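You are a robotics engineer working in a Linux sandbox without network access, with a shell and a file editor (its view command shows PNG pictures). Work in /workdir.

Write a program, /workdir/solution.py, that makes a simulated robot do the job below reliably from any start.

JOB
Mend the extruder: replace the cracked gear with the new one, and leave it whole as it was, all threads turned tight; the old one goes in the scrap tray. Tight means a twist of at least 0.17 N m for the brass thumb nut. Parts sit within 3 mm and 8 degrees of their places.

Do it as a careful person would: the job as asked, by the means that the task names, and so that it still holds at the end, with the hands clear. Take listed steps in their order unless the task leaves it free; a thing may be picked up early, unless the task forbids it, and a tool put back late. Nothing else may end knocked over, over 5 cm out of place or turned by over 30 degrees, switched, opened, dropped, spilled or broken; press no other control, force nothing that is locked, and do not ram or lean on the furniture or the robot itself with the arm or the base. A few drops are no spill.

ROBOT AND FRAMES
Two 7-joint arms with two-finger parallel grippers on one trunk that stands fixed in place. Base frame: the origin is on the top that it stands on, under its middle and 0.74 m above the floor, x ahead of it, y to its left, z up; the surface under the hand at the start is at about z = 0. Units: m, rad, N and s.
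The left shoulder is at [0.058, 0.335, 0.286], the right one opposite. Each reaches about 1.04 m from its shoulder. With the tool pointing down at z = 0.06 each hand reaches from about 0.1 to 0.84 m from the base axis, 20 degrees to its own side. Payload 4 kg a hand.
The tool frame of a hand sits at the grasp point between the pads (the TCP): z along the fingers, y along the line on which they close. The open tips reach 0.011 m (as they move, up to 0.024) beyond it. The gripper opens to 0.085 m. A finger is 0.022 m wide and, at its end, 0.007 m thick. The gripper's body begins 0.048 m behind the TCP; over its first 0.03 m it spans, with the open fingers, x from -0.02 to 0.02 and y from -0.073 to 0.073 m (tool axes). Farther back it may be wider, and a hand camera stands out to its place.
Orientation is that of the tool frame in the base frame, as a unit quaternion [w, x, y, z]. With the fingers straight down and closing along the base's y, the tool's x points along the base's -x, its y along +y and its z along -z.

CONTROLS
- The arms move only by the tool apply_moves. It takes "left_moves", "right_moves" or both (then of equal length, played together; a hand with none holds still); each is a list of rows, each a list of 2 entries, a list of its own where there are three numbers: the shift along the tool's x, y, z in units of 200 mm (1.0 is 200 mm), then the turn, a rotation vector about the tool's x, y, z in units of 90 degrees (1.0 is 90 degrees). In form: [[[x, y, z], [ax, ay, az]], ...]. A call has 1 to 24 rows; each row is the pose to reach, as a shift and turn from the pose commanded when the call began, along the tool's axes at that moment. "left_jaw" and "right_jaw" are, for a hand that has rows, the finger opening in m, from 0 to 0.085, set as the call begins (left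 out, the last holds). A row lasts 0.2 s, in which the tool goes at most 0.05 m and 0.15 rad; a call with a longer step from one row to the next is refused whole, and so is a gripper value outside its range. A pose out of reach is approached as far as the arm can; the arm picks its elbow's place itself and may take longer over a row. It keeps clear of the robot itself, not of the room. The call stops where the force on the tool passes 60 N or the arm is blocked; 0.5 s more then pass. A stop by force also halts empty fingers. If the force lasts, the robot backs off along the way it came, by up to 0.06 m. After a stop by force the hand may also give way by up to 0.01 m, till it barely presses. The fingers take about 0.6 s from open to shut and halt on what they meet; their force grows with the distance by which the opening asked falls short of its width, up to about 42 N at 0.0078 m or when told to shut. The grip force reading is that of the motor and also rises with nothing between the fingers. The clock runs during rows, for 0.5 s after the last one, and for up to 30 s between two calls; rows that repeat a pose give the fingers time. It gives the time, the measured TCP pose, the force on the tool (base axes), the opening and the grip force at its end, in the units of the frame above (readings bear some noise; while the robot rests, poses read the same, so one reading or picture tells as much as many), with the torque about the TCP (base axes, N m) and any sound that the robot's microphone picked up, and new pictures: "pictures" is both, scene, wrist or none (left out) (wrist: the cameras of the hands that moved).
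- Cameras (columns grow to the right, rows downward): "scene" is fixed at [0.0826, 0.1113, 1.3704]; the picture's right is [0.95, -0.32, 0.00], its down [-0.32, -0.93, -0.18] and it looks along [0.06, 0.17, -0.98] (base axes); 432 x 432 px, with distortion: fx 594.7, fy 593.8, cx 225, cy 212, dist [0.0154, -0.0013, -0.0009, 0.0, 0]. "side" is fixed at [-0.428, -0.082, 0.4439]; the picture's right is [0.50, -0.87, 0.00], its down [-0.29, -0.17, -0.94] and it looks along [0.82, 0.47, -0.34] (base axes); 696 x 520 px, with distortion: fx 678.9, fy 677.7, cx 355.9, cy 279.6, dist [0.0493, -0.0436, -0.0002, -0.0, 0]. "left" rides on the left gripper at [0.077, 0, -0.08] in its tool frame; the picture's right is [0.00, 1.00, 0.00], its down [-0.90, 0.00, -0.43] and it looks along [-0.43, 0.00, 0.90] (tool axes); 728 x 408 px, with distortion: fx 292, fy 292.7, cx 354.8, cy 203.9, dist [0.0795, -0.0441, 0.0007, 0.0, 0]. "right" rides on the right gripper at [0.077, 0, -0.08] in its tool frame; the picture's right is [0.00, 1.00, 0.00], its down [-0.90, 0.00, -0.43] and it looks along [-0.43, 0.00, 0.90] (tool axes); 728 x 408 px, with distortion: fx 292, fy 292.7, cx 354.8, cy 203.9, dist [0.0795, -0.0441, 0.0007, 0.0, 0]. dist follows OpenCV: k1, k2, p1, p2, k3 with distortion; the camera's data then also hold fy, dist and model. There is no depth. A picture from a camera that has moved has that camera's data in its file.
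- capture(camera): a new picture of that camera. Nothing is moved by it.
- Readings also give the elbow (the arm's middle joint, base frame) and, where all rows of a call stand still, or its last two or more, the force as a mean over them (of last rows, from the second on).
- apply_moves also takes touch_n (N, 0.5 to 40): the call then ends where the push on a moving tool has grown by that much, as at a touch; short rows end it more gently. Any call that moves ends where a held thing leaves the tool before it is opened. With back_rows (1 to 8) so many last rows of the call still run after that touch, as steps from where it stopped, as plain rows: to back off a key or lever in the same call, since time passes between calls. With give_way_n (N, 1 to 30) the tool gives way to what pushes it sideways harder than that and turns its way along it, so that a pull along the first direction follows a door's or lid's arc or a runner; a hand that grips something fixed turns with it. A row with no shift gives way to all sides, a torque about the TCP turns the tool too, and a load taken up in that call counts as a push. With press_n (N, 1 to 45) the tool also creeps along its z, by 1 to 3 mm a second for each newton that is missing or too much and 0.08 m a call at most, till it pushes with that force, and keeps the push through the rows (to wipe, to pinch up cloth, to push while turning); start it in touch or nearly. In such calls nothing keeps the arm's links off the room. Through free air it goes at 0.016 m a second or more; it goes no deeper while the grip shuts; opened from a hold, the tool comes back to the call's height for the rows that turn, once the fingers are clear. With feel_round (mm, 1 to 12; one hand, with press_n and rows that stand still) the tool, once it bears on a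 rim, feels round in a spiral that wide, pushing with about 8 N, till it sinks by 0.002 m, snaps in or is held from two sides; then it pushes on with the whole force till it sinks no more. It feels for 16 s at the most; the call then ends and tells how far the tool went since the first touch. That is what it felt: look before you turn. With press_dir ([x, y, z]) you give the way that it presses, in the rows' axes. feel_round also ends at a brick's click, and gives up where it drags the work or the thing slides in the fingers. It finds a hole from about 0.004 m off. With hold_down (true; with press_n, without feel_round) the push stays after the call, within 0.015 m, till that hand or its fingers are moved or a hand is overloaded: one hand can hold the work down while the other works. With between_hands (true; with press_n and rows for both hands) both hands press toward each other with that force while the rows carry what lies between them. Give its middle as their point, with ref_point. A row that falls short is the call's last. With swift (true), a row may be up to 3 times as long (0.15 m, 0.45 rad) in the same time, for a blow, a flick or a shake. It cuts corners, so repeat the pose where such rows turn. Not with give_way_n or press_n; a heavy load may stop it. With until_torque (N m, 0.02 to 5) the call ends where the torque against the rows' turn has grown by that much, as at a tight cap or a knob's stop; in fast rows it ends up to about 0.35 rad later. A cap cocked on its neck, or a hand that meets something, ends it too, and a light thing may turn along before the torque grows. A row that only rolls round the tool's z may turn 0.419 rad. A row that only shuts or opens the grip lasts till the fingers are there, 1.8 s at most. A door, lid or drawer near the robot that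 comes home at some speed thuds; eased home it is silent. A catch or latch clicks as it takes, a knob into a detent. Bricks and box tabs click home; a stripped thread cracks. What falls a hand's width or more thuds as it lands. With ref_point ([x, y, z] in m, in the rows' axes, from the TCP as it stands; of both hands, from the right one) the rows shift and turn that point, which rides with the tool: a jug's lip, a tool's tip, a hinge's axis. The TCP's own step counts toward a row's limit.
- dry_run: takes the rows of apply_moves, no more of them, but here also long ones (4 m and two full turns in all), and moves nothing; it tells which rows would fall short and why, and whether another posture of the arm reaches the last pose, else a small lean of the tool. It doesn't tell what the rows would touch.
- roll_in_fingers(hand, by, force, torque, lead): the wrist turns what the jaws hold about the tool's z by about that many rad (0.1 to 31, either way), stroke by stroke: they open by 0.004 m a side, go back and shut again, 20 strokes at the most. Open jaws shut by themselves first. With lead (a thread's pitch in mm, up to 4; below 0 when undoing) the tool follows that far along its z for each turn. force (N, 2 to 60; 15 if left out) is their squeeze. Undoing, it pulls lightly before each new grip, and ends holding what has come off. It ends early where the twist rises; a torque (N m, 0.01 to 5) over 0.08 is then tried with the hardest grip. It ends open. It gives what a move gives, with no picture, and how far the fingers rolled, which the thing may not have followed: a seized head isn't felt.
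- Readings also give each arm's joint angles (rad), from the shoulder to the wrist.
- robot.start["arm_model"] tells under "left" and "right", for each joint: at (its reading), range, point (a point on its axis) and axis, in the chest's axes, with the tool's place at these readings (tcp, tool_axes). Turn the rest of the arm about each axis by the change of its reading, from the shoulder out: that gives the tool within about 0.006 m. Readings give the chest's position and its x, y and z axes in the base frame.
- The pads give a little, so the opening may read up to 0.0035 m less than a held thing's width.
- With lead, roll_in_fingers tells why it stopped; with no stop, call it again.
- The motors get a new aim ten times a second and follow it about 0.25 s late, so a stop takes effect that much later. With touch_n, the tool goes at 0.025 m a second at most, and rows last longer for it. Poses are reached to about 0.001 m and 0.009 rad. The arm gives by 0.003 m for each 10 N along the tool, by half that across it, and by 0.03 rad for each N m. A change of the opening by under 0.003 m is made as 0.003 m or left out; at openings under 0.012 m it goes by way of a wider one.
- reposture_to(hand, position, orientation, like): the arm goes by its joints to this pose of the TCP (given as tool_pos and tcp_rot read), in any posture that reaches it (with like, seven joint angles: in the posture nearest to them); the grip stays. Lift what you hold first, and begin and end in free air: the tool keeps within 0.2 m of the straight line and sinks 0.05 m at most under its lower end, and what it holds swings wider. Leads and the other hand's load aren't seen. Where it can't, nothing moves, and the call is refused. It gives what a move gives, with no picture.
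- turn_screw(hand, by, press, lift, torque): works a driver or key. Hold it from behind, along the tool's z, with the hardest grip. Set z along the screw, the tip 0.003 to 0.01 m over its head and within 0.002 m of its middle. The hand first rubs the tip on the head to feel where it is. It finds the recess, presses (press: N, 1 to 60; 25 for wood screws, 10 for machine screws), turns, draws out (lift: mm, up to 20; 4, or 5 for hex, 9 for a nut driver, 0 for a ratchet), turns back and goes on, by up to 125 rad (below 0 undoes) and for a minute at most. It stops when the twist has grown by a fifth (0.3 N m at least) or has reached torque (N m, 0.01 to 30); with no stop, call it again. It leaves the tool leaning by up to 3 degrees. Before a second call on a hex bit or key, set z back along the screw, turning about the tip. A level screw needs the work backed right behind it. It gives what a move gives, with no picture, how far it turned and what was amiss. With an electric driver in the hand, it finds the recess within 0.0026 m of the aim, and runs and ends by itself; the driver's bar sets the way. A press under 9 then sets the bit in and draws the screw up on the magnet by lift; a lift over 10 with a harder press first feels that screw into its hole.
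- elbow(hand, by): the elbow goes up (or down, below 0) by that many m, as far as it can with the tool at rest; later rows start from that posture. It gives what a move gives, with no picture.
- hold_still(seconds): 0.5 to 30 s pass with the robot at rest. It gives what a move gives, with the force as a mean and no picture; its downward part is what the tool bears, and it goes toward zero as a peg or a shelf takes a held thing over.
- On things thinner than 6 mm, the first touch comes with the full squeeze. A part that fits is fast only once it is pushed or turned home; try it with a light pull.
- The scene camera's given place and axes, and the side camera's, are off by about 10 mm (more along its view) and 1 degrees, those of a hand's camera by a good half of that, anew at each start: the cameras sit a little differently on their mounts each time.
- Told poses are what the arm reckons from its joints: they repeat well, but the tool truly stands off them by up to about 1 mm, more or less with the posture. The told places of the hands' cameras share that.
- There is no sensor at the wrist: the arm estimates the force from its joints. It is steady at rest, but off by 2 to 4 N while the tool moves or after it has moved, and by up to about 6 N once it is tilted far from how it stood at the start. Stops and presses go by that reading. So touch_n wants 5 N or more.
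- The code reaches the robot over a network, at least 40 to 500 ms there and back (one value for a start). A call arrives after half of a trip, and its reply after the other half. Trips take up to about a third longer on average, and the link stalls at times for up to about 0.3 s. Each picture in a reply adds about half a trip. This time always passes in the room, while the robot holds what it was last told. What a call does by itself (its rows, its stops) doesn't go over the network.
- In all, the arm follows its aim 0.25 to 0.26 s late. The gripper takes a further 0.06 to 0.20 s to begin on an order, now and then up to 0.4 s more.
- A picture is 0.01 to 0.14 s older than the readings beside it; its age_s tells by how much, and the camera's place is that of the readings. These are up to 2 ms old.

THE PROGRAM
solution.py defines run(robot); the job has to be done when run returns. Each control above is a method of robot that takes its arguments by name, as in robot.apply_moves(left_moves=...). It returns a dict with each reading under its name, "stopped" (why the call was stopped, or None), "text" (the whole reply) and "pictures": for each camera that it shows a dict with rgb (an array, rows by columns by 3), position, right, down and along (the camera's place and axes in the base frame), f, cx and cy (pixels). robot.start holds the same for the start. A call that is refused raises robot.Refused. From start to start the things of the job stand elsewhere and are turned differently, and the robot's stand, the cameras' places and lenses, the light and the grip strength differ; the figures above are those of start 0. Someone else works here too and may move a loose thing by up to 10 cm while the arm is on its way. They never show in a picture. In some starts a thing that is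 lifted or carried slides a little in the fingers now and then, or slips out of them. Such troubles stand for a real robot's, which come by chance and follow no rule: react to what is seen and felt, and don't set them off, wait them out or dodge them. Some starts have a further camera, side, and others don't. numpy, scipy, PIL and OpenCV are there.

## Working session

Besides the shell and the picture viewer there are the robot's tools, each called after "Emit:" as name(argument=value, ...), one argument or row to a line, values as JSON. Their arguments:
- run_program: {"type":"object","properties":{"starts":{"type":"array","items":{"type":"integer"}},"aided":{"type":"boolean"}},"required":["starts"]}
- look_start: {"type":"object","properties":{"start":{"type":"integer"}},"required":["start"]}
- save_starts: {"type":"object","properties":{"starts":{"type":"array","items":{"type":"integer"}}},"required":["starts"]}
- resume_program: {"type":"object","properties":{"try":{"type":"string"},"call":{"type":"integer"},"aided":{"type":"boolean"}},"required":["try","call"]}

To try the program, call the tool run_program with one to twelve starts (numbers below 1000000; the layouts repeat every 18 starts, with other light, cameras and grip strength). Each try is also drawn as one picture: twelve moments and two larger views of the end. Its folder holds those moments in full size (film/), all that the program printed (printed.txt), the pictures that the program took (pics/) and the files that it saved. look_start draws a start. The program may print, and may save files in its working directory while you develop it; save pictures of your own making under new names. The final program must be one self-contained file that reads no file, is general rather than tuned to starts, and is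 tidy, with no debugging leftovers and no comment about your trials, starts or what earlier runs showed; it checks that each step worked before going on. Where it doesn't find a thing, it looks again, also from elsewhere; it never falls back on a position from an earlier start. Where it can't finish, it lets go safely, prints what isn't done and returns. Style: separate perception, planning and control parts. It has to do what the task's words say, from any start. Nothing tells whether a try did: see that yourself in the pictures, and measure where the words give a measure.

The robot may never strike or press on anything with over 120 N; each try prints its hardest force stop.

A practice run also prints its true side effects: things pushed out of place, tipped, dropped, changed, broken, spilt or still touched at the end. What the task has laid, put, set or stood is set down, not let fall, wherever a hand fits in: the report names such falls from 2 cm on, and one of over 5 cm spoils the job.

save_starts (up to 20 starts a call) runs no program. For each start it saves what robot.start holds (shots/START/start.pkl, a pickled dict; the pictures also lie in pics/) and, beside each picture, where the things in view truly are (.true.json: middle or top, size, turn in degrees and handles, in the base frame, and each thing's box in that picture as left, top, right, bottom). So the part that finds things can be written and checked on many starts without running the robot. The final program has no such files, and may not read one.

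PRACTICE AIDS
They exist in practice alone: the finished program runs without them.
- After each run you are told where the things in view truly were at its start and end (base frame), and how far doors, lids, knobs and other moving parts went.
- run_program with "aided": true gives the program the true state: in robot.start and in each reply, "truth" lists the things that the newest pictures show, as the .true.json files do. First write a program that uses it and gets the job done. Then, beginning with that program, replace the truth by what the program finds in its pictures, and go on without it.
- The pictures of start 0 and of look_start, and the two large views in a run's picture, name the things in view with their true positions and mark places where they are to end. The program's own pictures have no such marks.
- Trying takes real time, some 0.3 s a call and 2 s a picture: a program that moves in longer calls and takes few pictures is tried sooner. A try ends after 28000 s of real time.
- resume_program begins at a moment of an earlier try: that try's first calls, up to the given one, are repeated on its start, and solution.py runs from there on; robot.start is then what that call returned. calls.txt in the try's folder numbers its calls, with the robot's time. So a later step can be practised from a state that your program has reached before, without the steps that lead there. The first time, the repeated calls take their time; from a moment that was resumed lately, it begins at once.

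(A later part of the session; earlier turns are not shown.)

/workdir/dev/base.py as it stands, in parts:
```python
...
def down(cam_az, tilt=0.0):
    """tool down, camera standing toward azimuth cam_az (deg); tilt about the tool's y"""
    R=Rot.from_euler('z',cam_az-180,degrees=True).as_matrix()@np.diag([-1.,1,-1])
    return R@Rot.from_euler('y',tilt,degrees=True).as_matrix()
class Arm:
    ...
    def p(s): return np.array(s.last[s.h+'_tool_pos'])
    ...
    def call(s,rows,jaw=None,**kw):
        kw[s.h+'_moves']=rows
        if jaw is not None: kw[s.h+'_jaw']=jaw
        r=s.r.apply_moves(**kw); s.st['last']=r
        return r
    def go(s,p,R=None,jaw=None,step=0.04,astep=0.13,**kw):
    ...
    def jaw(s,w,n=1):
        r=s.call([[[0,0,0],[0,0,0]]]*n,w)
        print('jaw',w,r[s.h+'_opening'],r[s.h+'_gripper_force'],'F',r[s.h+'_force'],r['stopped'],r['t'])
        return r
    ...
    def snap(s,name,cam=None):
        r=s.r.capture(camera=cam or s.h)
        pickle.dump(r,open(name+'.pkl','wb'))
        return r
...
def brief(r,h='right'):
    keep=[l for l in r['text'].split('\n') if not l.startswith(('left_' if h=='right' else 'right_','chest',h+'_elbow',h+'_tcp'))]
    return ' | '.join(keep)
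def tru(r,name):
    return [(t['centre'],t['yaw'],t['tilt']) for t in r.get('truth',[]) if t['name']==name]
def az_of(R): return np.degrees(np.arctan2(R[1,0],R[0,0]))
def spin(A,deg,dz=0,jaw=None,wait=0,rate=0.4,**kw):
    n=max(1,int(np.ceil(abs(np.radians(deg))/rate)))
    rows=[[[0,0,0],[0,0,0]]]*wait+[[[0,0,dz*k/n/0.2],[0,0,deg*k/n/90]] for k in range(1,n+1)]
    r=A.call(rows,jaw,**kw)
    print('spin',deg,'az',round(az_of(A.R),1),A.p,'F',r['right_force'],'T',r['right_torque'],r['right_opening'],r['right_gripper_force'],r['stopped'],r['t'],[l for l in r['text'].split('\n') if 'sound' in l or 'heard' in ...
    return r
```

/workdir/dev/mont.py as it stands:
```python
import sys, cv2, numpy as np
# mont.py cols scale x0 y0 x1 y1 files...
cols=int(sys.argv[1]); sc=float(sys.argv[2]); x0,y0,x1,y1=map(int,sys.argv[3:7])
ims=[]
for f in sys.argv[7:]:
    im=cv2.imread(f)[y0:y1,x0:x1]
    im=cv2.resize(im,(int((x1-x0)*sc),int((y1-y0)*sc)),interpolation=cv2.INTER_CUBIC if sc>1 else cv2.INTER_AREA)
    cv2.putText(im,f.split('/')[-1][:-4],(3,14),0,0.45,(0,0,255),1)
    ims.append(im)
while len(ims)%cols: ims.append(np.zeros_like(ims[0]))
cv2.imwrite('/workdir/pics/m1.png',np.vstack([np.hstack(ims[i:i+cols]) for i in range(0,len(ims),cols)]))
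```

```bash
cd /workdir; d=$(ls -d runs/* | tail -1); cut -c1-230 $d/printed.txt | head -14
```

```text
right at [0.073  0.1735 0.1133] err [-0.3  0.4 -0.3] ang 0.28 q [ 1.576  0.658  0.052  1.585 -0.038  0.899 -0.459] F [2.1, -1.3, -1.2] open 0.034 t 283.1
right at [0.074  0.1727 0.1042] err [ 0.  -0.8  0.2] ang 0.1 q [ 1.573  0.67   0.051  1.597 -0.04   0.876 -0.459] F [2.0, -3.3, -0.2] open 0.034 t 283.9
right at [0.0743 0.1741 0.1043] err [0.3 0.6 0.3] ang 0.43 q [ 1.573  0.672  0.052  1.592 -0.042  0.878 -0.464] F [0.1, -1.5, 0.2] open 0.034 t 284.7
spin 160 az -100.7 [0.0741 0.1726 0.1041] F [0.6, -2.7, 0.1] T [0.15, -0.01, 0.0] 0.0237 19.7 None 288.5 [] [([0.074, 0.173, 0.083], 124.0, 0)]
spin -160 az 59.9 [0.0751 0.1744 0.1037] F [0.6, -0.7, -1.6] T [0.24, 0.08, -0.07] 0.034 0.0 None 291.8 [] 
spin 160 az -100.5 [0.0746 0.1745 0.1025] F [2.7, -1.7, -0.6] T [0.42, 0.05, -0.15] 0.0237 17.8 None 294.9 [] [([0.074, 0.173, 0.082], -27.0, 0)]
spin -160 az 59.9 [0.0747 0.1741 0.1038] F [1.4, 0.6, -1.4] T [0.16, 0.28, -0.04] 0.034 0.1 None 298.4 [] 
spin 160 az -100.6 [0.0745 0.1742 0.1025] F [-0.4, -3.0, -0.8] T [0.13, -0.08, -0.06] 0.0237 18.6 None 301.8 [] [([0.074, 0.173, 0.082], -177.0, 0)]
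spin -160 az 59.7 [0.0746 0.1741 0.1029] F [-0.4, -0.8, -0.7] T [0.18, 0.0, 0.1] 0.034 0.0 None 305.2 [] 
spin 160 az -100.6 [0.0745 0.1737 0.1016] F [1.0, -2.0, -1.7] T [0.38, -0.06, -0.04] 0.0237 18.3 None 308.2 [] [([0.074, 0.173, 0.082], 33.0, 0)]
spin -160 az 59.7 [0.075  0.1747 0.1025] F [0.9, -0.1, 0.5] T [0.06, 0.16, -0.01] 0.034 0.0 None 311.7 [] 
spin 160 az -100.3 [0.0742 0.1734 0.1009] F [1.6, -2.0, 0.2] T [-0.01, -0.11, -0.07] 0.0237 17.5 None 314.9 [] [([0.074, 0.173, 0.081], -116.0, 0)]
spin -160 az 59.8 [0.0741 0.1743 0.1026] F [-0.1, 0.1, -0.9] T [-0.07, -0.11, -0.07] 0.034 0.1 None 318.2 [] 
spin 160 az -100.6 [0.0743 0.1735 0.101 ] F [0.6, -3.9, 1.5] T [0.34, -0.14, -0.07] 0.0237 18.2 None 321.4 [] [([0.074, 0.173, 0.081], 94.0, 0)]
```

```bash
cd /workdir; tail -1 runs/008_start0/calls.txt
cat > dev/e7.py <<'EOF'
def run(robot):
    st={'last':robot.hold_still(seconds=0.5)}
    A=Arm(robot,'right',st); L=Arm(robot,'left',st)
    for j in range(3):
        spin(A,-160,jaw=0.034,wait=2)
        A.jaw(0.022 if j<2 else 0.0,2)
        for k in range(8):
            r=spin(A,20,0.00004,pictures='wrist')
            r=robot.hold_still(seconds=1.0); print('    still',r['right_torque'],[ (k,v) for k,v in r.items() if 'mean' in k and 'right' in k or 'sound' in k])
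    print(r['text'])
EOF
cat dev/base.py dev/e7.py > solution.py
```

```text
80 378.2 s apply_moves
```

Emit:
resume_program(
  try="runs/008_start0",
  call=80,
  aided=true,
)

```text
start 0: the program ran to its end; ended at 460 s after 55 calls; force stops 0; side effects: ex nut1 is still touched; picture: runs/009_start0/film.png
truly, at the start (base frame, m): gear middle [0.214, 0.373, 0.013], turned 35.0 degrees; idler bridge middle [0.115, 0.212, 0.055], turned -137.0 degrees; brass thumb nut middle [0.156, 0.25, 0.078], turned -137.0 degrees; brass thumb nut middle [0.074, 0.173, 0.078], turned -137.0 degrees; cracked gear middle [0.109, 0.206, 0.052], turned -137.0 degrees; tray top [0.498, 0.464, 0.004], turned -125.0 degrees; leaflet middle [0.416, 0.049, 0.133], turned -127.0 degrees; scrap tray middle [0.498, 0.464, 0.015], turned -125.0 degrees
truly, at the end (base frame, m): gear middle [0.214, 0.373, 0.013], turned 35.0 degrees; idler bridge middle [0.115, 0.212, 0.055], turned -137.0 degrees; brass thumb nut middle [0.156, 0.25, 0.078], turned -137.0 degrees; brass thumb nut middle [0.074, 0.173, 0.078], turned -22.0 degrees; cracked gear middle [0.109, 0.206, 0.052], turned -137.0 degrees; tray top [0.498, 0.464, 0.004], turned -125.0 degrees; leaflet middle [0.416, 0.049, 0.133], turned -127.0 degrees; scrap tray middle [0.498, 0.464, 0.015], turned -125.0 degrees
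0.0741 0.1731 0.099 ] F [-0.3, -1.0, 0.3] T [0.17, -0.15, -0.02] 0.0239 41.6 None 439.4 [] [([0.074, 0.173, 0.078], -13.0, 0)]
    still [0.3, -0.07, -0.02] [('right_mean force', [-1.15, -1.61, 0.57])]
spin 20 az 20.6 [0.0744 0.1733 0.0988] F [-0.2, -1.1, -0.2] T [0.34, -0.06, 0.4] 0.0239 41.2 None 441.8 [] [([0.074, 0.173, 0.078], -19.0, 0)]
    still [0.09, -0.12, 0.16] [('right_mean force', [-0.4, -0.62, 0.13])]
spin 20 az -0.2 [0.0738 0.1733 0.0987] F [0.0, 0.4, -0.3] T [0.4, 0.09, -0.12] 0.0239 41.9 None 445.0 [] [([0.074, 0.173, 0.078], -19.0, 0)]
    still [-0.01, -0.05, -0.16] [('right_mean force', [0.32, 0.29, -0.34])]
spin 20 az -19.6 [0.0728 0.1738 0.0989] F [-0.3, 0.5, -2.5] T [0.31, 0.11, 0.17] 0.0244 41.0 None 447.4 [] [([0.074, 0.173, 0.078], -21.0, 0)]
    still [0.12, 0.2, 0.03] [('right_mean force', [-1.09, 0.67, -2.51])]
spin 20 az -39.4 [0.0744 0.1731 0.0997] F [1.1, -1.7, 0.0] T [0.58, -0.05, 0.36] 0.0239 41.9 None 449.9 [] [([0.074, 0.173, 0.078], -21.0, 0)]
    still [0.61, -0.21, 0.23] [('right_mean force', [2.23, -2.8, -0.04])]
spin 20 az -60.0 [0.0741 0.1738 0.0997] F [2.0, -0.1, -0.7] T [0.22, -0.19, -0.07] 0.0239 41.4 None 452.5 [] [([0.074, 0.173, 0.078], -22.0, 0)]
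    still [0.38, -0.21, -0.32] [('right_mean force', [1.56, 1.36, -0.68])]
spin 20 az -79.7 [0.0743 0.173  0.1   ] F [1.0, -0.7, -0.6] T [0.42, -0.27, 0.19] 0.0244 41.9 None 455.0 [] [([0.074, 0.173, 0.078], -22.0, 0)]
    still [0.34, -0.11, -0.14] [('right_mean force', [1.27, -0.99, -0.42])]
spin 20 az -99.5 [0.0743 0.1734 0.0999] F [4.0, -0.4, 0.1] T [0.45, 0.04, 0.29] 0.0237 41.7 None 457.8 [] [([0.074, 0.173, 0.078], -22.0, 0)]
    still [0.52, 0.14, 0.0] [('right_mean force', [3.73, -0.26, 0.19])]
t: 459.5
left_tool_pos: [0.3908, 0.5998, 0.3775]
left_tcp_rot: [0.0, 0.0, 1.0, 0.0]
left_force: [0.0, -0.1, 0.2]
left_mean force: [-0.01, -0.08, 0.13]
left_torque: [0.0, -0.03, 0.02]
left_opening: 0.0853
left_gripper_force: 0.0
left_joint angles: [-0.391, 0.276, 0.417, 1.326, -0.11, 1.562, -2.347]
left_elbow: [0.166, 0.38, 0.6901]
right_tool_pos: [0.0742, 0.1734, 0.0999]
right_tcp_rot: [0.001, -0.643, 0.766, 0.0]
right_force: [3.7, -0.3, 0.2]
right_mean force: [3.73, -0.26, 0.19]
right_torque: [0.52, 0.14, 0.0]
right_opening: 0.0237
right_gripper_force: 42.0
right_joint angles: [1.936, 0.747, 0.651, 1.616, -0.524, 0.96, -2.85]
right_elbow: [-0.0371, -0.058, 0.592]
chest position: [-0.0001, -0.0, 0.2856]
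chest axes: [[1.0, 0.0, 0.0], [0.0, 1.0, 0.0], [0.0, 0.0, 1.0]]
```

```bash
cd /workdir; d=$(ls -d runs/* | tail -1); grep -v '^left\|^right\|^chest' $d/printed.txt | sed 's/\[0.07[0-9]* *0.17[0-9]* /[/; s/(.right_mean force.*\])//' | cut -c1-200 | paste - - | cut -c1-220
```

```text
spin -160 az 59.7 [0.0992] F [-1.4, -0.6, 0.8] T [0.28, -0.27, -0.12] 0.0336 0.0 None 383.4 [] 	jaw 0.022 0.0239 20.4 F [-3.0, -1.6, 1.8] None 384.8
spin 20 az 39.7 [0.099 ] F [1.8, -1.8, 0.2] T [0.22, 0.19, -0.2] 0.0239 20.0 None 385.8 [] [([0.074, 0.173, 0.079], 47.0, 0)]	    still [0.22, 0.15, -0.19] []
spin 20 az 19.7 [0.0988] F [0.5, -0.5, 1.6] T [0.21, 0.06, 0.02] 0.0239 19.7 None 388.2 [] [([0.074, 0.173, 0.079], 29.0, 0)]	    still [0.26, 0.06, 0.02] []
spin 20 az -0.0 [0.0988] F [-1.0, 1.1, 0.1] T [0.3, -0.17, -0.02] 0.0237 18.7 None 391.4 [] [([0.074, 0.173, 0.079], 13.0, 0)]	    still [0.22, -0.11, -0.08] []
spin 20 az -19.7 [0.0989] F [-1.3, -1.6, -0.3] T [0.45, -0.26, 0.16] 0.0237 18.4 None 394.0 [] [([0.074, 0.173, 0.079], -3.0, 0)]	    still [0.4, -0.22, 0.01] []
spin 20 az -40.1 [0.0996] F [0.1, -0.9, -0.1] T [0.29, -0.11, -0.16] 0.0244 20.5 None 396.4 [] [([0.074, 0.173, 0.079], -5.0, 0)]	    still [0.37, -0.19, -0.21] []
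spin 20 az -59.9 [0.1   ] F [-0.3, 0.2, -0.4] T [0.21, -0.39, 0.01] 0.0244 20.7 None 398.9 [] [([0.074, 0.173, 0.079], -6.0, 0)]	    still [0.16, -0.31, -0.12] []
spin 20 az -80.2 [0.1003] F [2.6, -1.9, -0.7] T [0.23, 0.0, -0.11] 0.0237 19.6 None 401.7 [] [([0.074, 0.173, 0.079], -6.0, 0)]	    still [0.21, -0.04, -0.19] []
spin 20 az -100.2 [ 0.1002] F [0.9, -2.3, 0.1] T [0.28, -0.15, -0.05] 0.0244 20.6 None 404.3 [] [([0.074, 0.173, 0.079], -6.0, 0)]	    still [0.26, -0.13, -0.17] []
spin -160 az 59.9 [0.0991] F [-0.1, -0.7, -0.4] T [0.31, -0.1, -0.07] 0.0344 0.1 None 410.1 [] 	jaw 0.022 0.0244 20.0 F [0.1, -1.0, 0.0] None 411.5
spin 20 az 39.6 [ 0.0987] F [-0.4, -2.0, -0.9] T [0.39, 0.09, -0.1] 0.0237 19.2 None 413.1 [] [([0.074, 0.173, 0.079], -6.0, 0)]	    still [0.28, -0.04, -0.14] []
spin 20 az 19.9 [0.099 ] F [1.2, -2.0, -1.7] T [0.35, 0.03, -0.12] 0.0244 17.6 None 416.0 [] [([0.074, 0.173, 0.079], -6.0, 0)]	    still [0.45, 0.13, -0.12] []
spin 20 az 0.0 [0.0993] F [-1.1, -2.2, 0.8] T [0.55, -0.17, -0.08] 0.0239 18.5 None 418.4 [] [([0.074, 0.173, 0.079], -7.0, 0)]	    still [0.59, -0.21, -0.13] []
spin 20 az -20.1 [0.0999] F [-0.6, -1.5, -0.5] T [0.25, -0.21, -0.1] 0.0237 17.0 None 420.9 [] [([0.074, 0.173, 0.079], -7.0, 0)]	    still [0.13, -0.23, -0.09] []
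spin 20 az -40.0 [0.1   ] F [-0.6, -0.7, 2.2] T [0.21, -0.17, 0.02] 0.0244 19.4 None 424.6 [] [([0.074, 0.173, 0.079], -7.0, 0)]	    still [0.21, -0.16, 0.02] []
spin 20 az -59.9 [0.0996] F [0.5, -1.8, 3.4] T [0.27, -0.05, 0.09] 0.0239 19.6 None 427.1 [] [([0.074, 0.173, 0.079], -7.0, 0)]	    still [0.25, -0.02, 0.03] []
spin 20 az -80.3 [0.0997] F [-0.4, 0.1, -1.0] T [0.33, -0.32, -0.22] 0.0237 18.1 None 429.6 [] [([0.074, 0.173, 0.079], -7.0, 0)]	    still [0.3, -0.11, -0.25] []
spin 20 az -100.0 [0.0995] F [-0.8, -0.4, 0.7] T [0.17, -0.26, -0.03] 0.0244 20.0 None 432.3 [] [([0.074, 0.173, 0.079], -7.0, 0)]	    still [0.14, -0.28, -0.15] []
spin -160 az 60.0 [0.0998] F [-1.7, -0.3, 1.4] T [0.1, -0.36, -0.08] 0.0344 0.1 None 437.4 [] 	jaw 0.0 0.0239 41.9 F [-0.4, 0.7, 1.8] None 438.6
spin 20 az 40.2 [0.099 ] F [-0.3, -1.0, 0.3] T [0.17, -0.15, -0.02] 0.0239 41.6 None 439.4 [] [([0.074, 0.173, 0.078], -13.0, 0)]	    still [0.3, -0.07, -0.02] []
spin 20 az 20.6 [0.0988] F [-0.2, -1.1, -0.2] T [0.34, -0.06, 0.4] 0.0239 41.2 None 441.8 [] [([0.074, 0.173, 0.078], -19.0, 0)]	    still [0.09, -0.12, 0.16] []
spin 20 az -0.2 [0.0987] F [0.0, 0.4, -0.3] T [0.4, 0.09, -0.12] 0.0239 41.9 None 445.0 [] [([0.074, 0.173, 0.078], -19.0, 0)]	    still [-0.01, -0.05, -0.16] []
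spin 20 az -19.6 [0.0989] F [-0.3, 0.5, -2.5] T [0.31, 0.11, 0.17] 0.0244 41.0 None 447.4 [] [([0.074, 0.173, 0.078], -21.0, 0)]	    still [0.12, 0.2, 0.03] []
spin 20 az -39.4 [0.0997] F [1.1, -1.7, 0.0] T [0.58, -0.05, 0.36] 0.0239 41.9 None 449.9 [] [([0.074, 0.173, 0.078], -21.0, 0)]	    still [0.61, -0.21, 0.23] []
spin 20 az -60.0 [0.0997] F [2.0, -0.1, -0.7] T [0.22, -0.19, -0.07] 0.0239 41.4 None 452.5 [] [([0.074, 0.173, 0.078], -22.0, 0)]	    still [0.38, -0.21, -0.32] []
spin 20 az -79.7 [ 0.1   ] F [1.0, -0.7, -0.6] T [0.42, -0.27, 0.19] 0.0244 41.9 None 455.0 [] [([0.074, 0.173, 0.078], -22.0, 0)]	    still [0.34, -0.11, -0.14] []
spin 20 az -99.5 [0.0999] F [4.0, -0.4, 0.1] T [0.45, 0.04, 0.29] 0.0237 41.7 None 457.8 [] [([0.074, 0.173, 0.078], -22.0, 0)]	    still [0.52, 0.14, 0.0] []
t: 459.5	
```

```bash
cd /workdir; tail -1 runs/009_start0/calls.txt
cat > dev/e8.py <<'EOF'
def run(robot):
    st={'last':robot.hold_still(seconds=0.5)}
    A=Arm(robot,'right',st); L=Arm(robot,'left',st)
    def tz(n=4):
        v=[robot.hold_still(seconds=0.5)['right_torque'][2] for _ in range(n)]
        return v
    def yaw(): return tru(robot.capture(camera='right'),'brass thumb nut')[1]
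    spin(A,-80,jaw=0.034,wait=2)
    A.go([0.0742,0.1732,0.0985],down(-20))
    for tq in (0.17,0.3,0.6):
        A.jaw(0.0,2); spin(A,-50); print('loosened',yaw())
        r=robot.roll_in_fingers(hand='right',by=3,lead=0.8,torque=tq); st['last']=r
        print(tq,brief(r)[-200:],yaw())
        A.go([0.0742,0.1732,0.0985],down(az_of(A.R)))
        A.go([0.0742,0.1732,0.0985],down(-20),astep=0.14)
    A.jaw(0.0,2); spin(A,-40); print('loosened',yaw())
    for k in range(9):
        A.call([[[0,0,0],[0,0,(14 if k==0 else 5)/90]]],0.0)
        a=tz(3); y=yaw(); az=az_of(A.R)
        A.call([[[0,0,0],[0,0,0]]]*2,0.03); b=tz(3)
        print(round(az,1),y[1],a,b,'twist',round(np.mean(a)-np.mean(b),3))
        A.call([[[0,0,0],[0,0,0]]]*2,0.0)
EOF
cat dev/base.py dev/e8.py > solution.py
```

```text
135 459.5 s hold_still
```

Emit:
resume_program(
  try="runs/009_start0",
  call=135,
  aided=true,
)

```text
start 0: the program ran to its end; ended at 615 s after 117 calls; force stops 0; side effects: ex nut1 is still touched; picture: runs/010_start0/film.png
truly, at the start (base frame, m): gear middle [0.214, 0.373, 0.013], turned 35.0 degrees; idler bridge middle [0.115, 0.212, 0.055], turned -137.0 degrees; brass thumb nut middle [0.156, 0.25, 0.078], turned -137.0 degrees; brass thumb nut middle [0.074, 0.173, 0.078], turned -137.0 degrees; cracked gear middle [0.109, 0.206, 0.052], turned -137.0 degrees; tray top [0.498, 0.464, 0.004], turned -125.0 degrees; leaflet middle [0.416, 0.049, 0.133], turned -127.0 degrees; scrap tray middle [0.498, 0.464, 0.015], turned -125.0 degrees
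truly, at the end (base frame, m): gear middle [0.214, 0.373, 0.013], turned 35.0 degrees; idler bridge middle [0.115, 0.212, 0.055], turned -137.0 degrees; brass thumb nut middle [0.156, 0.25, 0.078], turned -137.0 degrees; brass thumb nut middle [0.074, 0.173, 0.078], turned -19.0 degrees; cracked gear middle [0.109, 0.206, 0.052], turned -137.0 degrees; tray top [0.498, 0.464, 0.004], turned -125.0 degrees; leaflet middle [0.416, 0.049, 0.133], turned -127.0 degrees; scrap tray middle [0.498, 0.464, 0.015], turned -125.0 degrees
52  0.796 -0.667  1.58   0.569  0.97  -1.778] F [1.7, -1.6, -0.6] open 0.0364 t 479.2
right at [0.073  0.1729 0.0989] err [-1.2 -0.3  0.4] ang 0.36 q [ 1.223  0.752 -0.527  1.588  0.442  0.922 -2.257] F [0.8, 0.8, -0.1] open 0.0364 t 480.8
jaw 0.0 0.0237 41.4 F [0.8, 3.2, 1.0] None 482.0
spin -50 az 30.1 [0.0737 0.1729 0.0992] F [3.6, -1.3, 1.1] T [0.34, 0.24, 0.03] 0.0237 41.9 None 483.3 [] 
loosened ([0.074, 0.173, 0.079], 46.0, 0)
0.3 | right_gripper_force: 0.1 | right_joint angles: [1.047, 0.873, -0.874, 1.578, 0.737, 1.049, -1.602] | fingers rolled: 0.716 | strokes: 2 | stopped: the twist at the wrist rose to the torque asked for ([0.074, 0.173, 0.078], -15.0, 0)
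right at [0.0743 0.1732 0.099 ] err [0.1 0.  0.5] ang 0.36 q [ 1.047  0.873 -0.874  1.578  0.737  1.049 -1.602] F [0.5, -1.6, 0.1] open 0.0356 t 497.6
right at [0.0735 0.173  0.0977] err [-0.7 -0.2 -0.8] ang 0.22 q [ 1.161  0.789 -0.649  1.585  0.555  0.958 -2.346] F [-0.4, 0.0, -0.2] open 0.0356 t 499.6
jaw 0.0 0.0244 41.9 F [-0.2, -0.6, 0.5] None 501.0
spin -50 az 30.3 [0.0743 0.1737 0.0975] F [-0.4, 0.1, 0.2] T [0.48, -0.33, -0.1] 0.0237 41.9 None 502.2 [] 
loosened ([0.074, 0.173, 0.079], 15.0, 0)
0.6 .46] | right_torque: [0.42, -0.14, 0.09] | right_opening: 0.036 | right_gripper_force: 0.0 | right_joint angles: [1.485, 0.689, -0.091, 1.599, 0.08, 0.859, -1.995] | fingers rolled: 3.002 | strokes: 3 ([0.074, 0.173, 0.078], -21.0, 0)
right at [0.0744 0.1732 0.0987] err [0.2 0.  0.2] ang 0.26 q [ 1.485  0.684 -0.091  1.597  0.08   0.864 -1.993] F [-1.6, -2.8, -0.7] open 0.036 t 523.4
right at [0.0745 0.1735 0.0988] err [0.3 0.3 0.3] ang 0.37 q [ 1.47   0.688 -0.106  1.592  0.08   0.867 -1.951] F [0.0, -1.5, 0.5] open 0.036 t 524.2
jaw 0.0 0.0244 41.1 F [0.4, -1.7, 2.4] None 525.6
spin -40 az 20.2 [0.0745 0.1736 0.099 ] F [2.6, 1.5, 0.4] T [0.1, -0.17, -0.05] 0.0237 42.2 None 526.6 [] 
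loosened ([0.074, 0.173, 0.079], 3.0, 0)
6.8 -7.0 [0.14, 0.03, -0.01] [-0.04, -0.03, -0.04] twist 0.09
1.6 -12.0 [0.14, 0.23, 0.05] [0.02, 0.02, 0.01] twist 0.123
-3.3 -15.0 [0.16, 0.0, 0.14] [-0.09, -0.09, -0.09] twist 0.19
-8.1 -18.0 [0.22, 0.18, 0.16] [0.0, 0.0, 0.0] twist 0.187
-13.1 -19.0 [0.05, 0.05, 0.14] [-0.09, -0.09, -0.09] twist 0.17
-18.2 -19.0 [0.1, 0.02, -0.05] [-0.02, -0.01, -0.01] twist 0.037
-23.5 -19.0 [-0.16, -0.25, -0.13] [-0.14, -0.14, -0.15] twist -0.037
-29.0 -19.0 [-0.25, -0.21, -0.32] [-0.07, -0.07, -0.08] twist -0.187
-33.5 -19.0 [-0.04, -0.01, -0.01] [-0.08, -0.09, -0.09] twist 0.067
```

```bash
cd /workdir; d=$(ls -d runs/* | tail -1); grep -v '^left\|^right\|^chest\|^jaw\|^spin' $d/printed.txt | cut -c1-320 | head -8
```

```text
loosened ([0.074, 0.173, 0.079], 12.0, 0)
0.17  | right_gripper_force: 0.1 | right_joint angles: [1.143, 0.798, -0.67, 1.583, 0.567, 0.962, -1.775] | fingers rolled: 0.209 | strokes: 2 | stopped: the twist at the wrist rose to the torque asked for ([0.074, 0.173, 0.079], -3.0, 0)
loosened ([0.074, 0.173, 0.079], 46.0, 0)
0.3 | right_gripper_force: 0.1 | right_joint angles: [1.047, 0.873, -0.874, 1.578, 0.737, 1.049, -1.602] | fingers rolled: 0.716 | strokes: 2 | stopped: the twist at the wrist rose to the torque asked for ([0.074, 0.173, 0.078], -15.0, 0)
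loosened ([0.074, 0.173, 0.079], 15.0, 0)
0.6 .46] | right_torque: [0.42, -0.14, 0.09] | right_opening: 0.036 | right_gripper_force: 0.0 | right_joint angles: [1.485, 0.689, -0.091, 1.599, 0.08, 0.859, -1.995] | fingers rolled: 3.002 | strokes: 3 ([0.074, 0.173, 0.078], -21.0, 0)
loosened ([0.074, 0.173, 0.079], 3.0, 0)
6.8 -7.0 [0.14, 0.03, -0.01] [-0.04, -0.03, -0.04] twist 0.09
```

```bash
cd /workdir
cat > dev/e9.py <<'EOF'
def run(robot):
    st={'last':robot.hold_still(seconds=0.5)}
    A=Arm(robot,'right',st); L=Arm(robot,'left',st)
    def show(name):
        r=A.snap(name); print(name,[(t['name'][:9],t['centre'],t['yaw'],t['tilt']) for t in r['truth'] if t['name'] in ('brass thumb nut','idler bridge','cracked gear')])
    A.go([0.16,0.08,0.14])
    spin(A,130);spin(A,135)
    A.go([0.16,0.06,0.06],down(0)); show('d0')
    r=A.go([0.16,0.06,0.02],down(0),step=0.004,touch_n=6); show('d1')
    A.jaw(0.036,2); A.go([0.16,0.06,0.08],down(0)); show('d2')
    A.go([0.16,0.06,0.15],down(-60))
    n=np.array([0.156,0.25,0.0985])
    A.go(n+[0,0,0.04],down(-95)); show('d3')
    A.go(n,down(-95),step=0.02); A.go(n,down(-95))
    for k in range(22):
        z=n[2]+0.0008*125/360*k
        r=spin(A,-125,-0.0003,jaw=0.0,wait=2)
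        if k>=15:
            z0=A.p[2]; r=A.call([[[0,0,-0.003/0.2],[0,0,0]]]); print('pull',k,round(A.p[2]-z0,4),r['right_force'],r['right_opening'])
            if A.p[2]-z0>0.002 and r['right_force'][2]>-3.5: break
            A.call([[[0,0,0.003/0.2],[0,0,0]]])
        spin(A,125,jaw=0.034,wait=2)
    A.go(A.p+[0,0,0.03]); show('d4')
    A.go([0.2,0.09,0.14],down(0))
    A.go([0.2,0.09,0.06],down(0))
    r=A.go([0.2,0.09,0.02],down(0),step=0.004,touch_n=6)
    A.jaw(0.05,2); A.go([0.2,0.09,0.14],down(0)); show('d5')
    A.go([0.115,0.212,0.13],down(43)); show('d6')
    A.go([0.115,0.212,0.08],down(43),step=0.02);A.go([0.115,0.212,0.08],down(43)); show('d7')
    A.jaw(0.0,2); show('d8')
    A.go([0.115,0.212,0.135],down(43),step=0.006); show('d9')
    A.go([0.25,0.17,0.14],down(43)); show('d10')
    A.go([0.25,0.17,0.07],down(43))
    A.go([0.25,0.17,0.035],down(43),step=0.004,touch_n=6); show('d11')
    A.jaw(0.05,2); A.go([0.25,0.17,0.14],down(43)); show('d12')
    A.go([0.109,0.206,0.13],down(-45),jaw=0.03); show('d13')
    A.go([0.109,0.206,0.10],down(20)); show('d14')
EOF
cat dev/base.py dev/e9.py > solution.py
```

```text
(no output)
```

Emit:
resume_program(
  try="runs/006_start0",
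  call=25,
  aided=true,
)

```text
start 0: the program ran to its end; ended at 416 s after 85 calls; force stops 0; side effects: none; picture: runs/011_start0/film.png
truly, at the start (base frame, m): gear middle [0.214, 0.373, 0.013], turned 35.0 degrees; idler bridge middle [0.115, 0.212, 0.055], turned -137.0 degrees; brass thumb nut middle [0.156, 0.25, 0.078], turned -137.0 degrees; brass thumb nut middle [0.074, 0.173, 0.078], turned -137.0 degrees; cracked gear middle [0.109, 0.206, 0.052], turned -137.0 degrees; tray top [0.498, 0.464, 0.004], turned -125.0 degrees; leaflet middle [0.416, 0.049, 0.133], turned -127.0 degrees; scrap tray middle [0.498, 0.464, 0.015], turned -125.0 degrees
truly, at the end (base frame, m): gear middle [0.214, 0.373, 0.013], turned 35.0 degrees; idler bridge middle [0.25, 0.17, 0.017], turned -137.0 degrees; brass thumb nut middle [0.201, 0.09, 0.007], turned -74.0 degrees; brass thumb nut middle [0.159, 0.061, 0.007], turned 45.0 degrees; cracked gear middle [0.109, 0.206, 0.052], turned -137.0 degrees; tray top [0.498, 0.464, 0.004], turned -125.0 degrees; leaflet middle [0.416, 0.049, 0.133], turned -127.0 degrees; scrap tray middle [0.498, 0.464, 0.015], turned -125.0 degrees
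0.206, 0.052], -137.0, 0)]
right at [0.1154 0.212  0.1348] err [ 0.4  0.  -0.2] ang 0.32 q [ 1.     0.923 -0.956  1.37   0.763  1.237 -1.265] F [-0.9, -2.1, -1.8] open 0.036 t 402.6
d9 [('idler bri', [0.115, 0.212, 0.11], -137.0, 0), ('brass thu', [0.201, 0.09, 0.007], -74.0, 0), ('brass thu', [0.159, 0.061, 0.007], 45.0, 0), ('cracked g', [0.109, 0.206, 0.052], -137.0, 0)]
right at [0.2498 0.1705 0.1391] err [-0.2  0.5 -0.9] ang 0.27 q [ 0.705  0.92  -1.005  1.405  0.784  1.243 -1.026] F [-2.1, -0.5, -0.7] open 0.036 t 404.1
d10 [('idler bri', [0.25, 0.171, 0.114], -137.0, 0), ('brass thu', [0.201, 0.09, 0.007], -74.0, 0), ('brass thu', [0.159, 0.061, 0.007], 45.0, 0), ('cracked g', [0.109, 0.206, 0.052], -137.0, 0)]
right at [0.2505 0.1712 0.0699] err [ 0.5  1.2 -0.1] ang 0.42 q [ 0.721  1.005 -0.941  1.48   0.871  1.101 -1.091] F [0.0, -1.2, -1.0] open 0.036 t 405.2
STOP stopped in row 9 (right hand): the force on the tool changed by as much as was asked; the commanded pose now lies on the row's line, as far along as the tool got
right at [0.2502 0.1699 0.0423] err [ 0.2 -0.1  7.3] ang 0.12 q [ 0.738  1.042 -0.902  1.491  0.892  1.056 -1.105] F [-0.1, -1.6, -0.2] open 0.036 t 407.8
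d11 [('idler bri', [0.25, 0.17, 0.017], -137.0, 0), ('brass thu', [0.201, 0.09, 0.007], -74.0, 0), ('brass thu', [0.159, 0.061, 0.007], 45.0, 0), ('cracked g', [0.109, 0.206, 0.052], -137.0, 0)]
jaw 0.05 0.0504 0.1 F [0.1, -1.5, -0.7] None 409.1
right at [0.2496 0.1693 0.1406] err [-0.4 -0.7  0.6] ang 0.04 q [ 0.71   0.909 -0.993  1.408  0.775  1.239 -1.025] F [-0.4, -1.0, -1.7] open 0.0504 t 410.2
d12 [('idler bri', [0.25, 0.17, 0.017], -137.0, 0), ('brass thu', [0.201, 0.09, 0.007], -74.0, 0), ('brass thu', [0.159, 0.061, 0.007], 45.0, 0), ('cracked g', [0.109, 0.206, 0.052], -137.0, 0)]
right at [0.109  0.2058 0.1299] err [ 0.  -0.2 -0.1] ang 0.12 q [ 1.145  0.794 -0.613  1.412  0.483  1.087 -2.627] F [-0.3, -0.5, 2.3] open 0.0304 t 413.4
d13 [('idler bri', [0.25, 0.17, 0.017], -137.0, 0), ('brass thu', [0.201, 0.09, 0.007], -74.0, 0), ('brass thu', [0.159, 0.061, 0.007], 45.0, 0), ('cracked g', [0.109, 0.206, 0.052], -137.0, 0)]
right at [0.1091 0.2058 0.0991] err [ 0.1 -0.2 -0.9] ang 0.63 q [ 1.037  0.922 -0.848  1.438  0.73   1.115 -1.656] F [0.2, 1.1, -0.9] open 0.0304 t 415.9
d14 [('idler bri', [0.25, 0.17, 0.017], -137.0, 0), ('brass thu', [0.201, 0.09, 0.007], -74.0, 0), ('brass thu', [0.159, 0.061, 0.007], 45.0, 0), ('cracked g', [0.109, 0.206, 0.052], -137.0, 0)]
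```

```bash
cd /workdir; d=$(ls -d runs/* | tail -1); grep -v '^spin' $d/printed.txt | sed 's/ q \[[^]]*\]//' | cut -c1-250 | head -48; ls $d/pics | grep png | tr '\n' ' '; tail -1 $d/calls.txt
```

```text
right at [0.1608 0.08   0.1407] err [0.8 0.  0.7] ang 0.0 F [-1.0, -0.2, -0.5] open 0.0237 t 256.9
right at [0.1603 0.0599 0.0596] err [ 0.3 -0.1 -0.4] ang 0.34 F [-1.8, 0.3, 0.7] open 0.0237 t 263.2
d0 [('idler bri', [0.115, 0.212, 0.055], -137.0, 0), ('brass thu', [0.156, 0.25, 0.078], -137.0, 0), ('brass thu', [0.16, 0.06, 0.038], 45.0, 1), ('cracked g', [0.109, 0.206, 0.052], -137.0, 0)]
STOP stopped in row 10 (right hand): the force on the tool changed by as much as was asked; the commanded pose now lies on the row's line, as far along as the tool got
right at [0.1597 0.0604 0.0284] err [-0.3  0.4  8.4] ang 0.2 F [-1.0, -1.8, -2.0] open 0.0237 t 265.9
d1 [('idler bri', [0.115, 0.212, 0.055], -137.0, 0), ('brass thu', [0.156, 0.25, 0.078], -137.0, 0), ('brass thu', [0.159, 0.061, 0.007], 45.0, 1), ('cracked g', [0.109, 0.206, 0.052], -137.0, 0)]
jaw 0.036 0.0356 0.0 F [-1.0, -1.4, -2.3] None 267.3
right at [0.16   0.0597 0.0806] err [ 0.  -0.3  0.6] ang 0.54 F [-1.6, -0.6, -1.5] open 0.0356 t 268.3
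d2 [('idler bri', [0.115, 0.212, 0.055], -137.0, 0), ('brass thu', [0.156, 0.25, 0.078], -137.0, 0), ('brass thu', [0.159, 0.061, 0.007], 45.0, 0), ('cracked g', [0.109, 0.206, 0.052], -137.0, 0)]
right at [0.1596 0.0603 0.1494] err [-0.4  0.3 -0.6] ang 0.23 F [-1.2, -0.5, -2.3] open 0.0356 t 270.8
right at [0.1561 0.2498 0.1376] err [ 0.1 -0.2 -0.9] ang 0.47 F [0.6, -0.4, -0.6] open 0.0356 t 272.7
d3 [('idler bri', [0.115, 0.212, 0.055], -137.0, 0), ('brass thu', [0.156, 0.25, 0.078], -137.0, 0), ('brass thu', [0.159, 0.061, 0.007], 45.0, 0), ('cracked g', [0.109, 0.206, 0.052], -137.0, 0)]
right at [0.1555 0.2501 0.0996] err [-0.5  0.1  1.1] ang 0.35 F [-0.5, -2.1, 2.7] open 0.0356 t 273.8
right at [0.1564 0.2499 0.0984] err [ 0.4 -0.1 -0.1] ang 0.26 F [0.7, -2.2, -0.4] open 0.0356 t 274.6
pull 15 0.0 [-2.3, -0.8, -6.8] 0.0244
pull 16 0.0 [-3.8, 2.4, -7.7] 0.0239
pull 17 0.0027 [-1.7, -4.0, -2.5] 0.0237
right at [0.1567 0.2499 0.137 ] err [ 0.8 -0.3  0.9] ang 0.44 F [0.3, 1.1, -1.5] open 0.0237 t 386.2
d4 [('idler bri', [0.115, 0.212, 0.055], -137.0, 0), ('brass thu', [0.157, 0.251, 0.118], -44.0, 1), ('brass thu', [0.159, 0.061, 0.007], 45.0, 0), ('cracked g', [0.109, 0.206, 0.052], -137.0, 0)]
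right at [0.1999 0.09   0.1398] err [-0.1  0.  -0.2] ang 0.4 F [-1.1, 0.8, -0.9] open 0.0237 t 388.0
right at [0.1999 0.0902 0.0595] err [-0.1  0.2 -0.5] ang 0.2 F [0.2, -0.3, -1.1] open 0.0237 t 389.1
STOP stopped in row 10 (right hand): the force on the tool changed by as much as was asked; the commanded pose now lies on the row's line, as far along as the tool got
right at [0.2003 0.0898 0.0266] err [ 0.3 -0.2  6.6] ang 0.28 F [1.0, -0.8, 1.5] open 0.0237 t 391.7
jaw 0.05 0.0508 0.1 F [0.6, -1.4, 0.9] None 393.1
right at [0.2009 0.0897 0.1412] err [ 0.9 -0.3  1.2] ang 0.36 F [1.4, -0.1, -1.9] open 0.0508 t 394.3
d5 [('idler bri', [0.115, 0.212, 0.055], -137.0, 0), ('brass thu', [0.201, 0.09, 0.007], -74.0, 0), ('brass thu', [0.159, 0.061, 0.007], 45.0, 0), ('cracked g', [0.109, 0.206, 0.052], -137.0, 0)]
right at [0.1142 0.2116 0.1287] err [-0.8 -0.4 -1.3] ang 0.79 F [-0.6, -3.9, -0.4] open 0.0508 t 396.2
d6 [('idler bri', [0.115, 0.212, 0.055], -137.0, 0), ('brass thu', [0.201, 0.09, 0.007], -74.0, 0), ('brass thu', [0.159, 0.061, 0.007], 45.0, 0), ('cracked g', [0.109, 0.206, 0.052], -137.0, 0)]
right at [0.1149 0.212  0.0804] err [-0.1  0.   0.4] ang 0.49 F [-1.1, -1.0, 1.6] open 0.0508 t 397.6
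right at [0.1148 0.212  0.0802] err [-0.2  0.   0.2] ang 0.32 F [-0.5, -1.7, 0.0] open 0.0508 t 398.3
d7 [('idler bri', [0.115, 0.212, 0.055], -137.0, 0), ('brass thu', [0.201, 0.09, 0.007], -74.0, 0), ('brass thu', [0.159, 0.061, 0.007], 45.0, 0), ('cracked g', [0.109, 0.206, 0.052], -137.0, 0)]
jaw 0.0 0.036 41.5 F [-0.9, -1.8, -0.1] None 399.9
d8 [('idler bri', [0.115, 0.212, 0.055], -137.0, 0), ('brass thu', [0.201, 0.09, 0.007], -74.0, 0), ('brass thu', [0.159, 0.061, 0.007], 45.0, 0), ('cracked g', [0.109, 0.206, 0.052], -137.0, 0)]
right at [0.1154 0.212  0.1348] err [ 0.4  0.  -0.2] ang 0.32 F [-0.9, -2.1, -1.8] open 0.036 t 402.6
d9 [('idler bri', [0.115, 0.212, 0.11], -137.0, 0), ('brass thu', [0.201, 0.09, 0.007], -74.0, 0), ('brass thu', [0.159, 0.061, 0.007], 45.0, 0), ('cracked g', [0.109, 0.206, 0.052], -137.0, 0)]
right at [0.2498 0.1705 0.1391] err [-0.2  0.5 -0.9] ang 0.27 F [-2.1, -0.5, -0.7] open 0.036 t 404.1
d10 [('idler bri', [0.25, 0.171, 0.114], -137.0, 0), ('brass thu', [0.201, 0.09, 0.007], -74.0, 0), ('brass thu', [0.159, 0.061, 0.007], 45.0, 0), ('cracked g', [0.109, 0.206, 0.052], -137.0, 0)]
right at [0.2505 0.1712 0.0699] err [ 0.5  1.2 -0.1] ang 0.42 F [0.0, -1.2, -1.0] open 0.036 t 405.2
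STOP stopped in row 9 (right hand): the force on the tool changed by as much as was asked; the commanded pose now lies on the row's line, as far along as the tool got
right at [0.2502 0.1699 0.0423] err [ 0.2 -0.1  7.3] ang 0.12 F [-0.1, -1.6, -0.2] open 0.036 t 407.8
d11 [('idler bri', [0.25, 0.17, 0.017], -137.0, 0), ('brass thu', [0.201, 0.09, 0.007], -74.0, 0), ('brass thu', [0.159, 0.061, 0.007], 45.0, 0), ('cracked g', [0.109, 0.206, 0.052], -137.0, 0)]
jaw 0.05 0.0504 0.1 F [0.1, -1.5, -0.7] None 409.1
right at [0.2496 0.1693 0.1406] err [-0.4 -0.7  0.6] ang 0.04 F [-0.4, -1.0, -1.7] open 0.0504 t 410.2
d12 [('idler bri', [0.25, 0.17, 0.017], -137.0, 0), ('brass thu', [0.201, 0.09, 0.007], -74.0, 0), ('brass thu', [0.159, 0.061, 0.007], 45.0, 0), ('cracked g', [0.109, 0.206, 0.052], -137.0, 0)]
right at [0.109  0.2058 0.1299] err [ 0.  -0.2 -0.1] ang 0.12 F [-0.3, -0.5, 2.3] open 0.0304 t 413.4
d13 [('idler bri', [0.25, 0.17, 0.017], -137.0, 0), ('brass thu', [0.201, 0.09, 0.007], -74.0, 0), ('brass thu', [0.159, 0.061, 0.007], 45.0, 0), ('cracked g', [0.109, 0.206, 0.052], -137.0, 0)]
right at [0.1091 0.2058 0.0991] err [ 0.1 -0.2 -0.9] ang 0.63 F [0.2, 1.1, -0.9] open 0.0304 t 415.9
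d14 [('idler bri', [0.25, 0.17, 0.017], -137.0, 0), ('brass thu', [0.201, 0.09, 0.007], -74.0, 0), ('brass thu', [0.159, 0.061, 0.007], 45.0, 0), ('cracked g', [0.109, 0.206, 0.052], -137.0, 0)]
037_right.png 043_right.png 045_right.png 049_right.png 052_right.png 102_right.png 108_right.png 110_right.png 114_right.png 116_right.png 118_right.png 120_right.png 123_right.png 126_right.png 128_right.png 130_right.png 110 416.0 s capture
```

```bash
cd /workdir; P=runs/011_start0/pics; python3 dev/mont.py 3 1.45 200 30 520 408 $P/049_right.png $P/110_right.png $P/118_right.png $P/126_right.png $P/128_right.png $P/130_right.png
```

```text
(no output)
```

View /workdir/pics/m1.png

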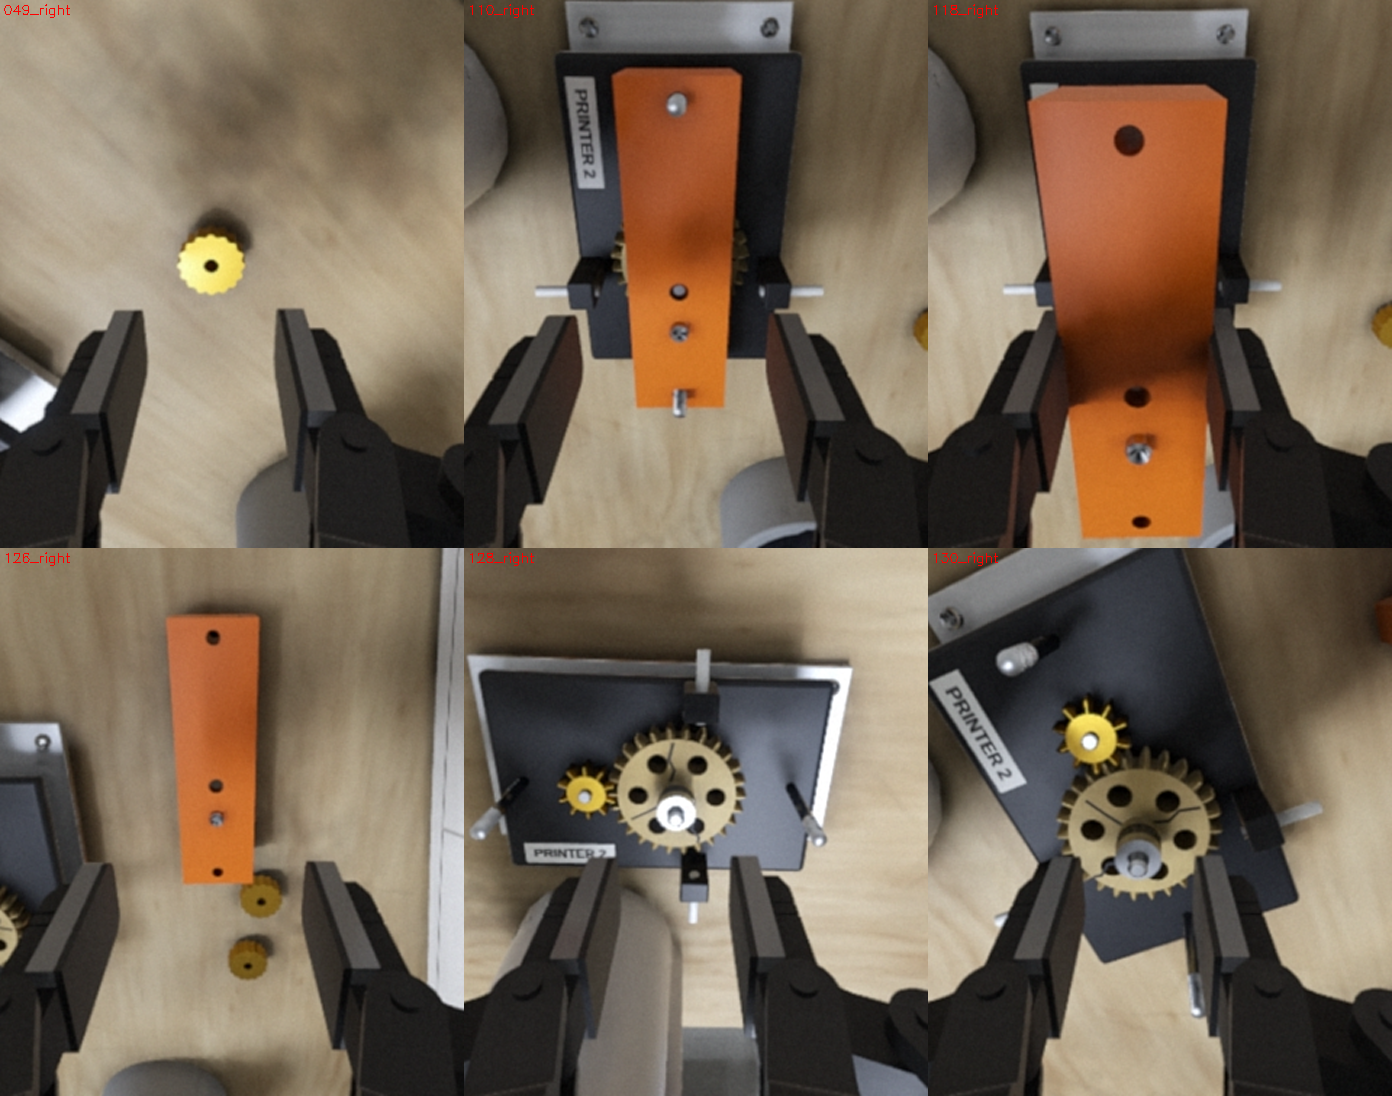

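```bash
cd /workdir
cat > dev/e10.py <<'EOF'
def run(robot):
    st={'last':robot.hold_still(seconds=0.5)}
    A=Arm(robot,'right',st); L=Arm(robot,'left',st)
    def show(name):
        r=A.snap(name); print(name,[(t['name'][:9],t['centre'],t['yaw'],t['tilt']) for t in r['truth'] if t['name'] in ('gear','cracked gear')])
    c=np.array([0.1091,0.2065,0.077])
    A.go(c+[0,0,0.02],down(-47),jaw=0.026); A.go(c,down(-47),step=0.01); A.go(c,down(-47))
    A.jaw(0.0,2); show('g0')
    A.go(c+[0,0,0.05],down(-47),step=0.006); show('g1')
    A.go([0.3,0.28,0.13]); A.go([0.3,0.28,0.06])
    A.go([0.3,0.28,0.03],step=0.004,touch_n=6); A.jaw(0.026,2); A.go([0.3,0.28,0.1]); show('g2')
    A.go([0.3,0.28,0.13]); A.go(c+[0,0,0.05],down(-47)); show('g3')
    A.go(c+[0,0,0.02],down(-47)); show('g4')
    A.go(c+[0,0,0.05],down(-47))
    g=np.array([0.214,0.373,0.038])
    A.go([0.214,0.3,0.13],down(-47))
    A.go(g+[0,0,0.06],down(-47)); show('g5')
    A.go(g,down(-47),step=0.02);A.go(g,down(-47))
    A.jaw(0.0,2); show('g6')
    A.go(g+[0,0,0.09],down(-47)); show('g7')
    A.go([0.18,0.27,0.127]); A.go(c+[0,0,0.05],down(-47)); show('g8')
    A.go(c+[0,0,0.036],down(-47)); A.go(c+[0,0,0.036],down(-47)); show('g9')
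    A.go(c+[0,0,-0.003],step=0.003,touch_n=6); show('g10')
EOF
cat dev/base.py dev/e10.py > solution.py
```

```text
(no output)
```

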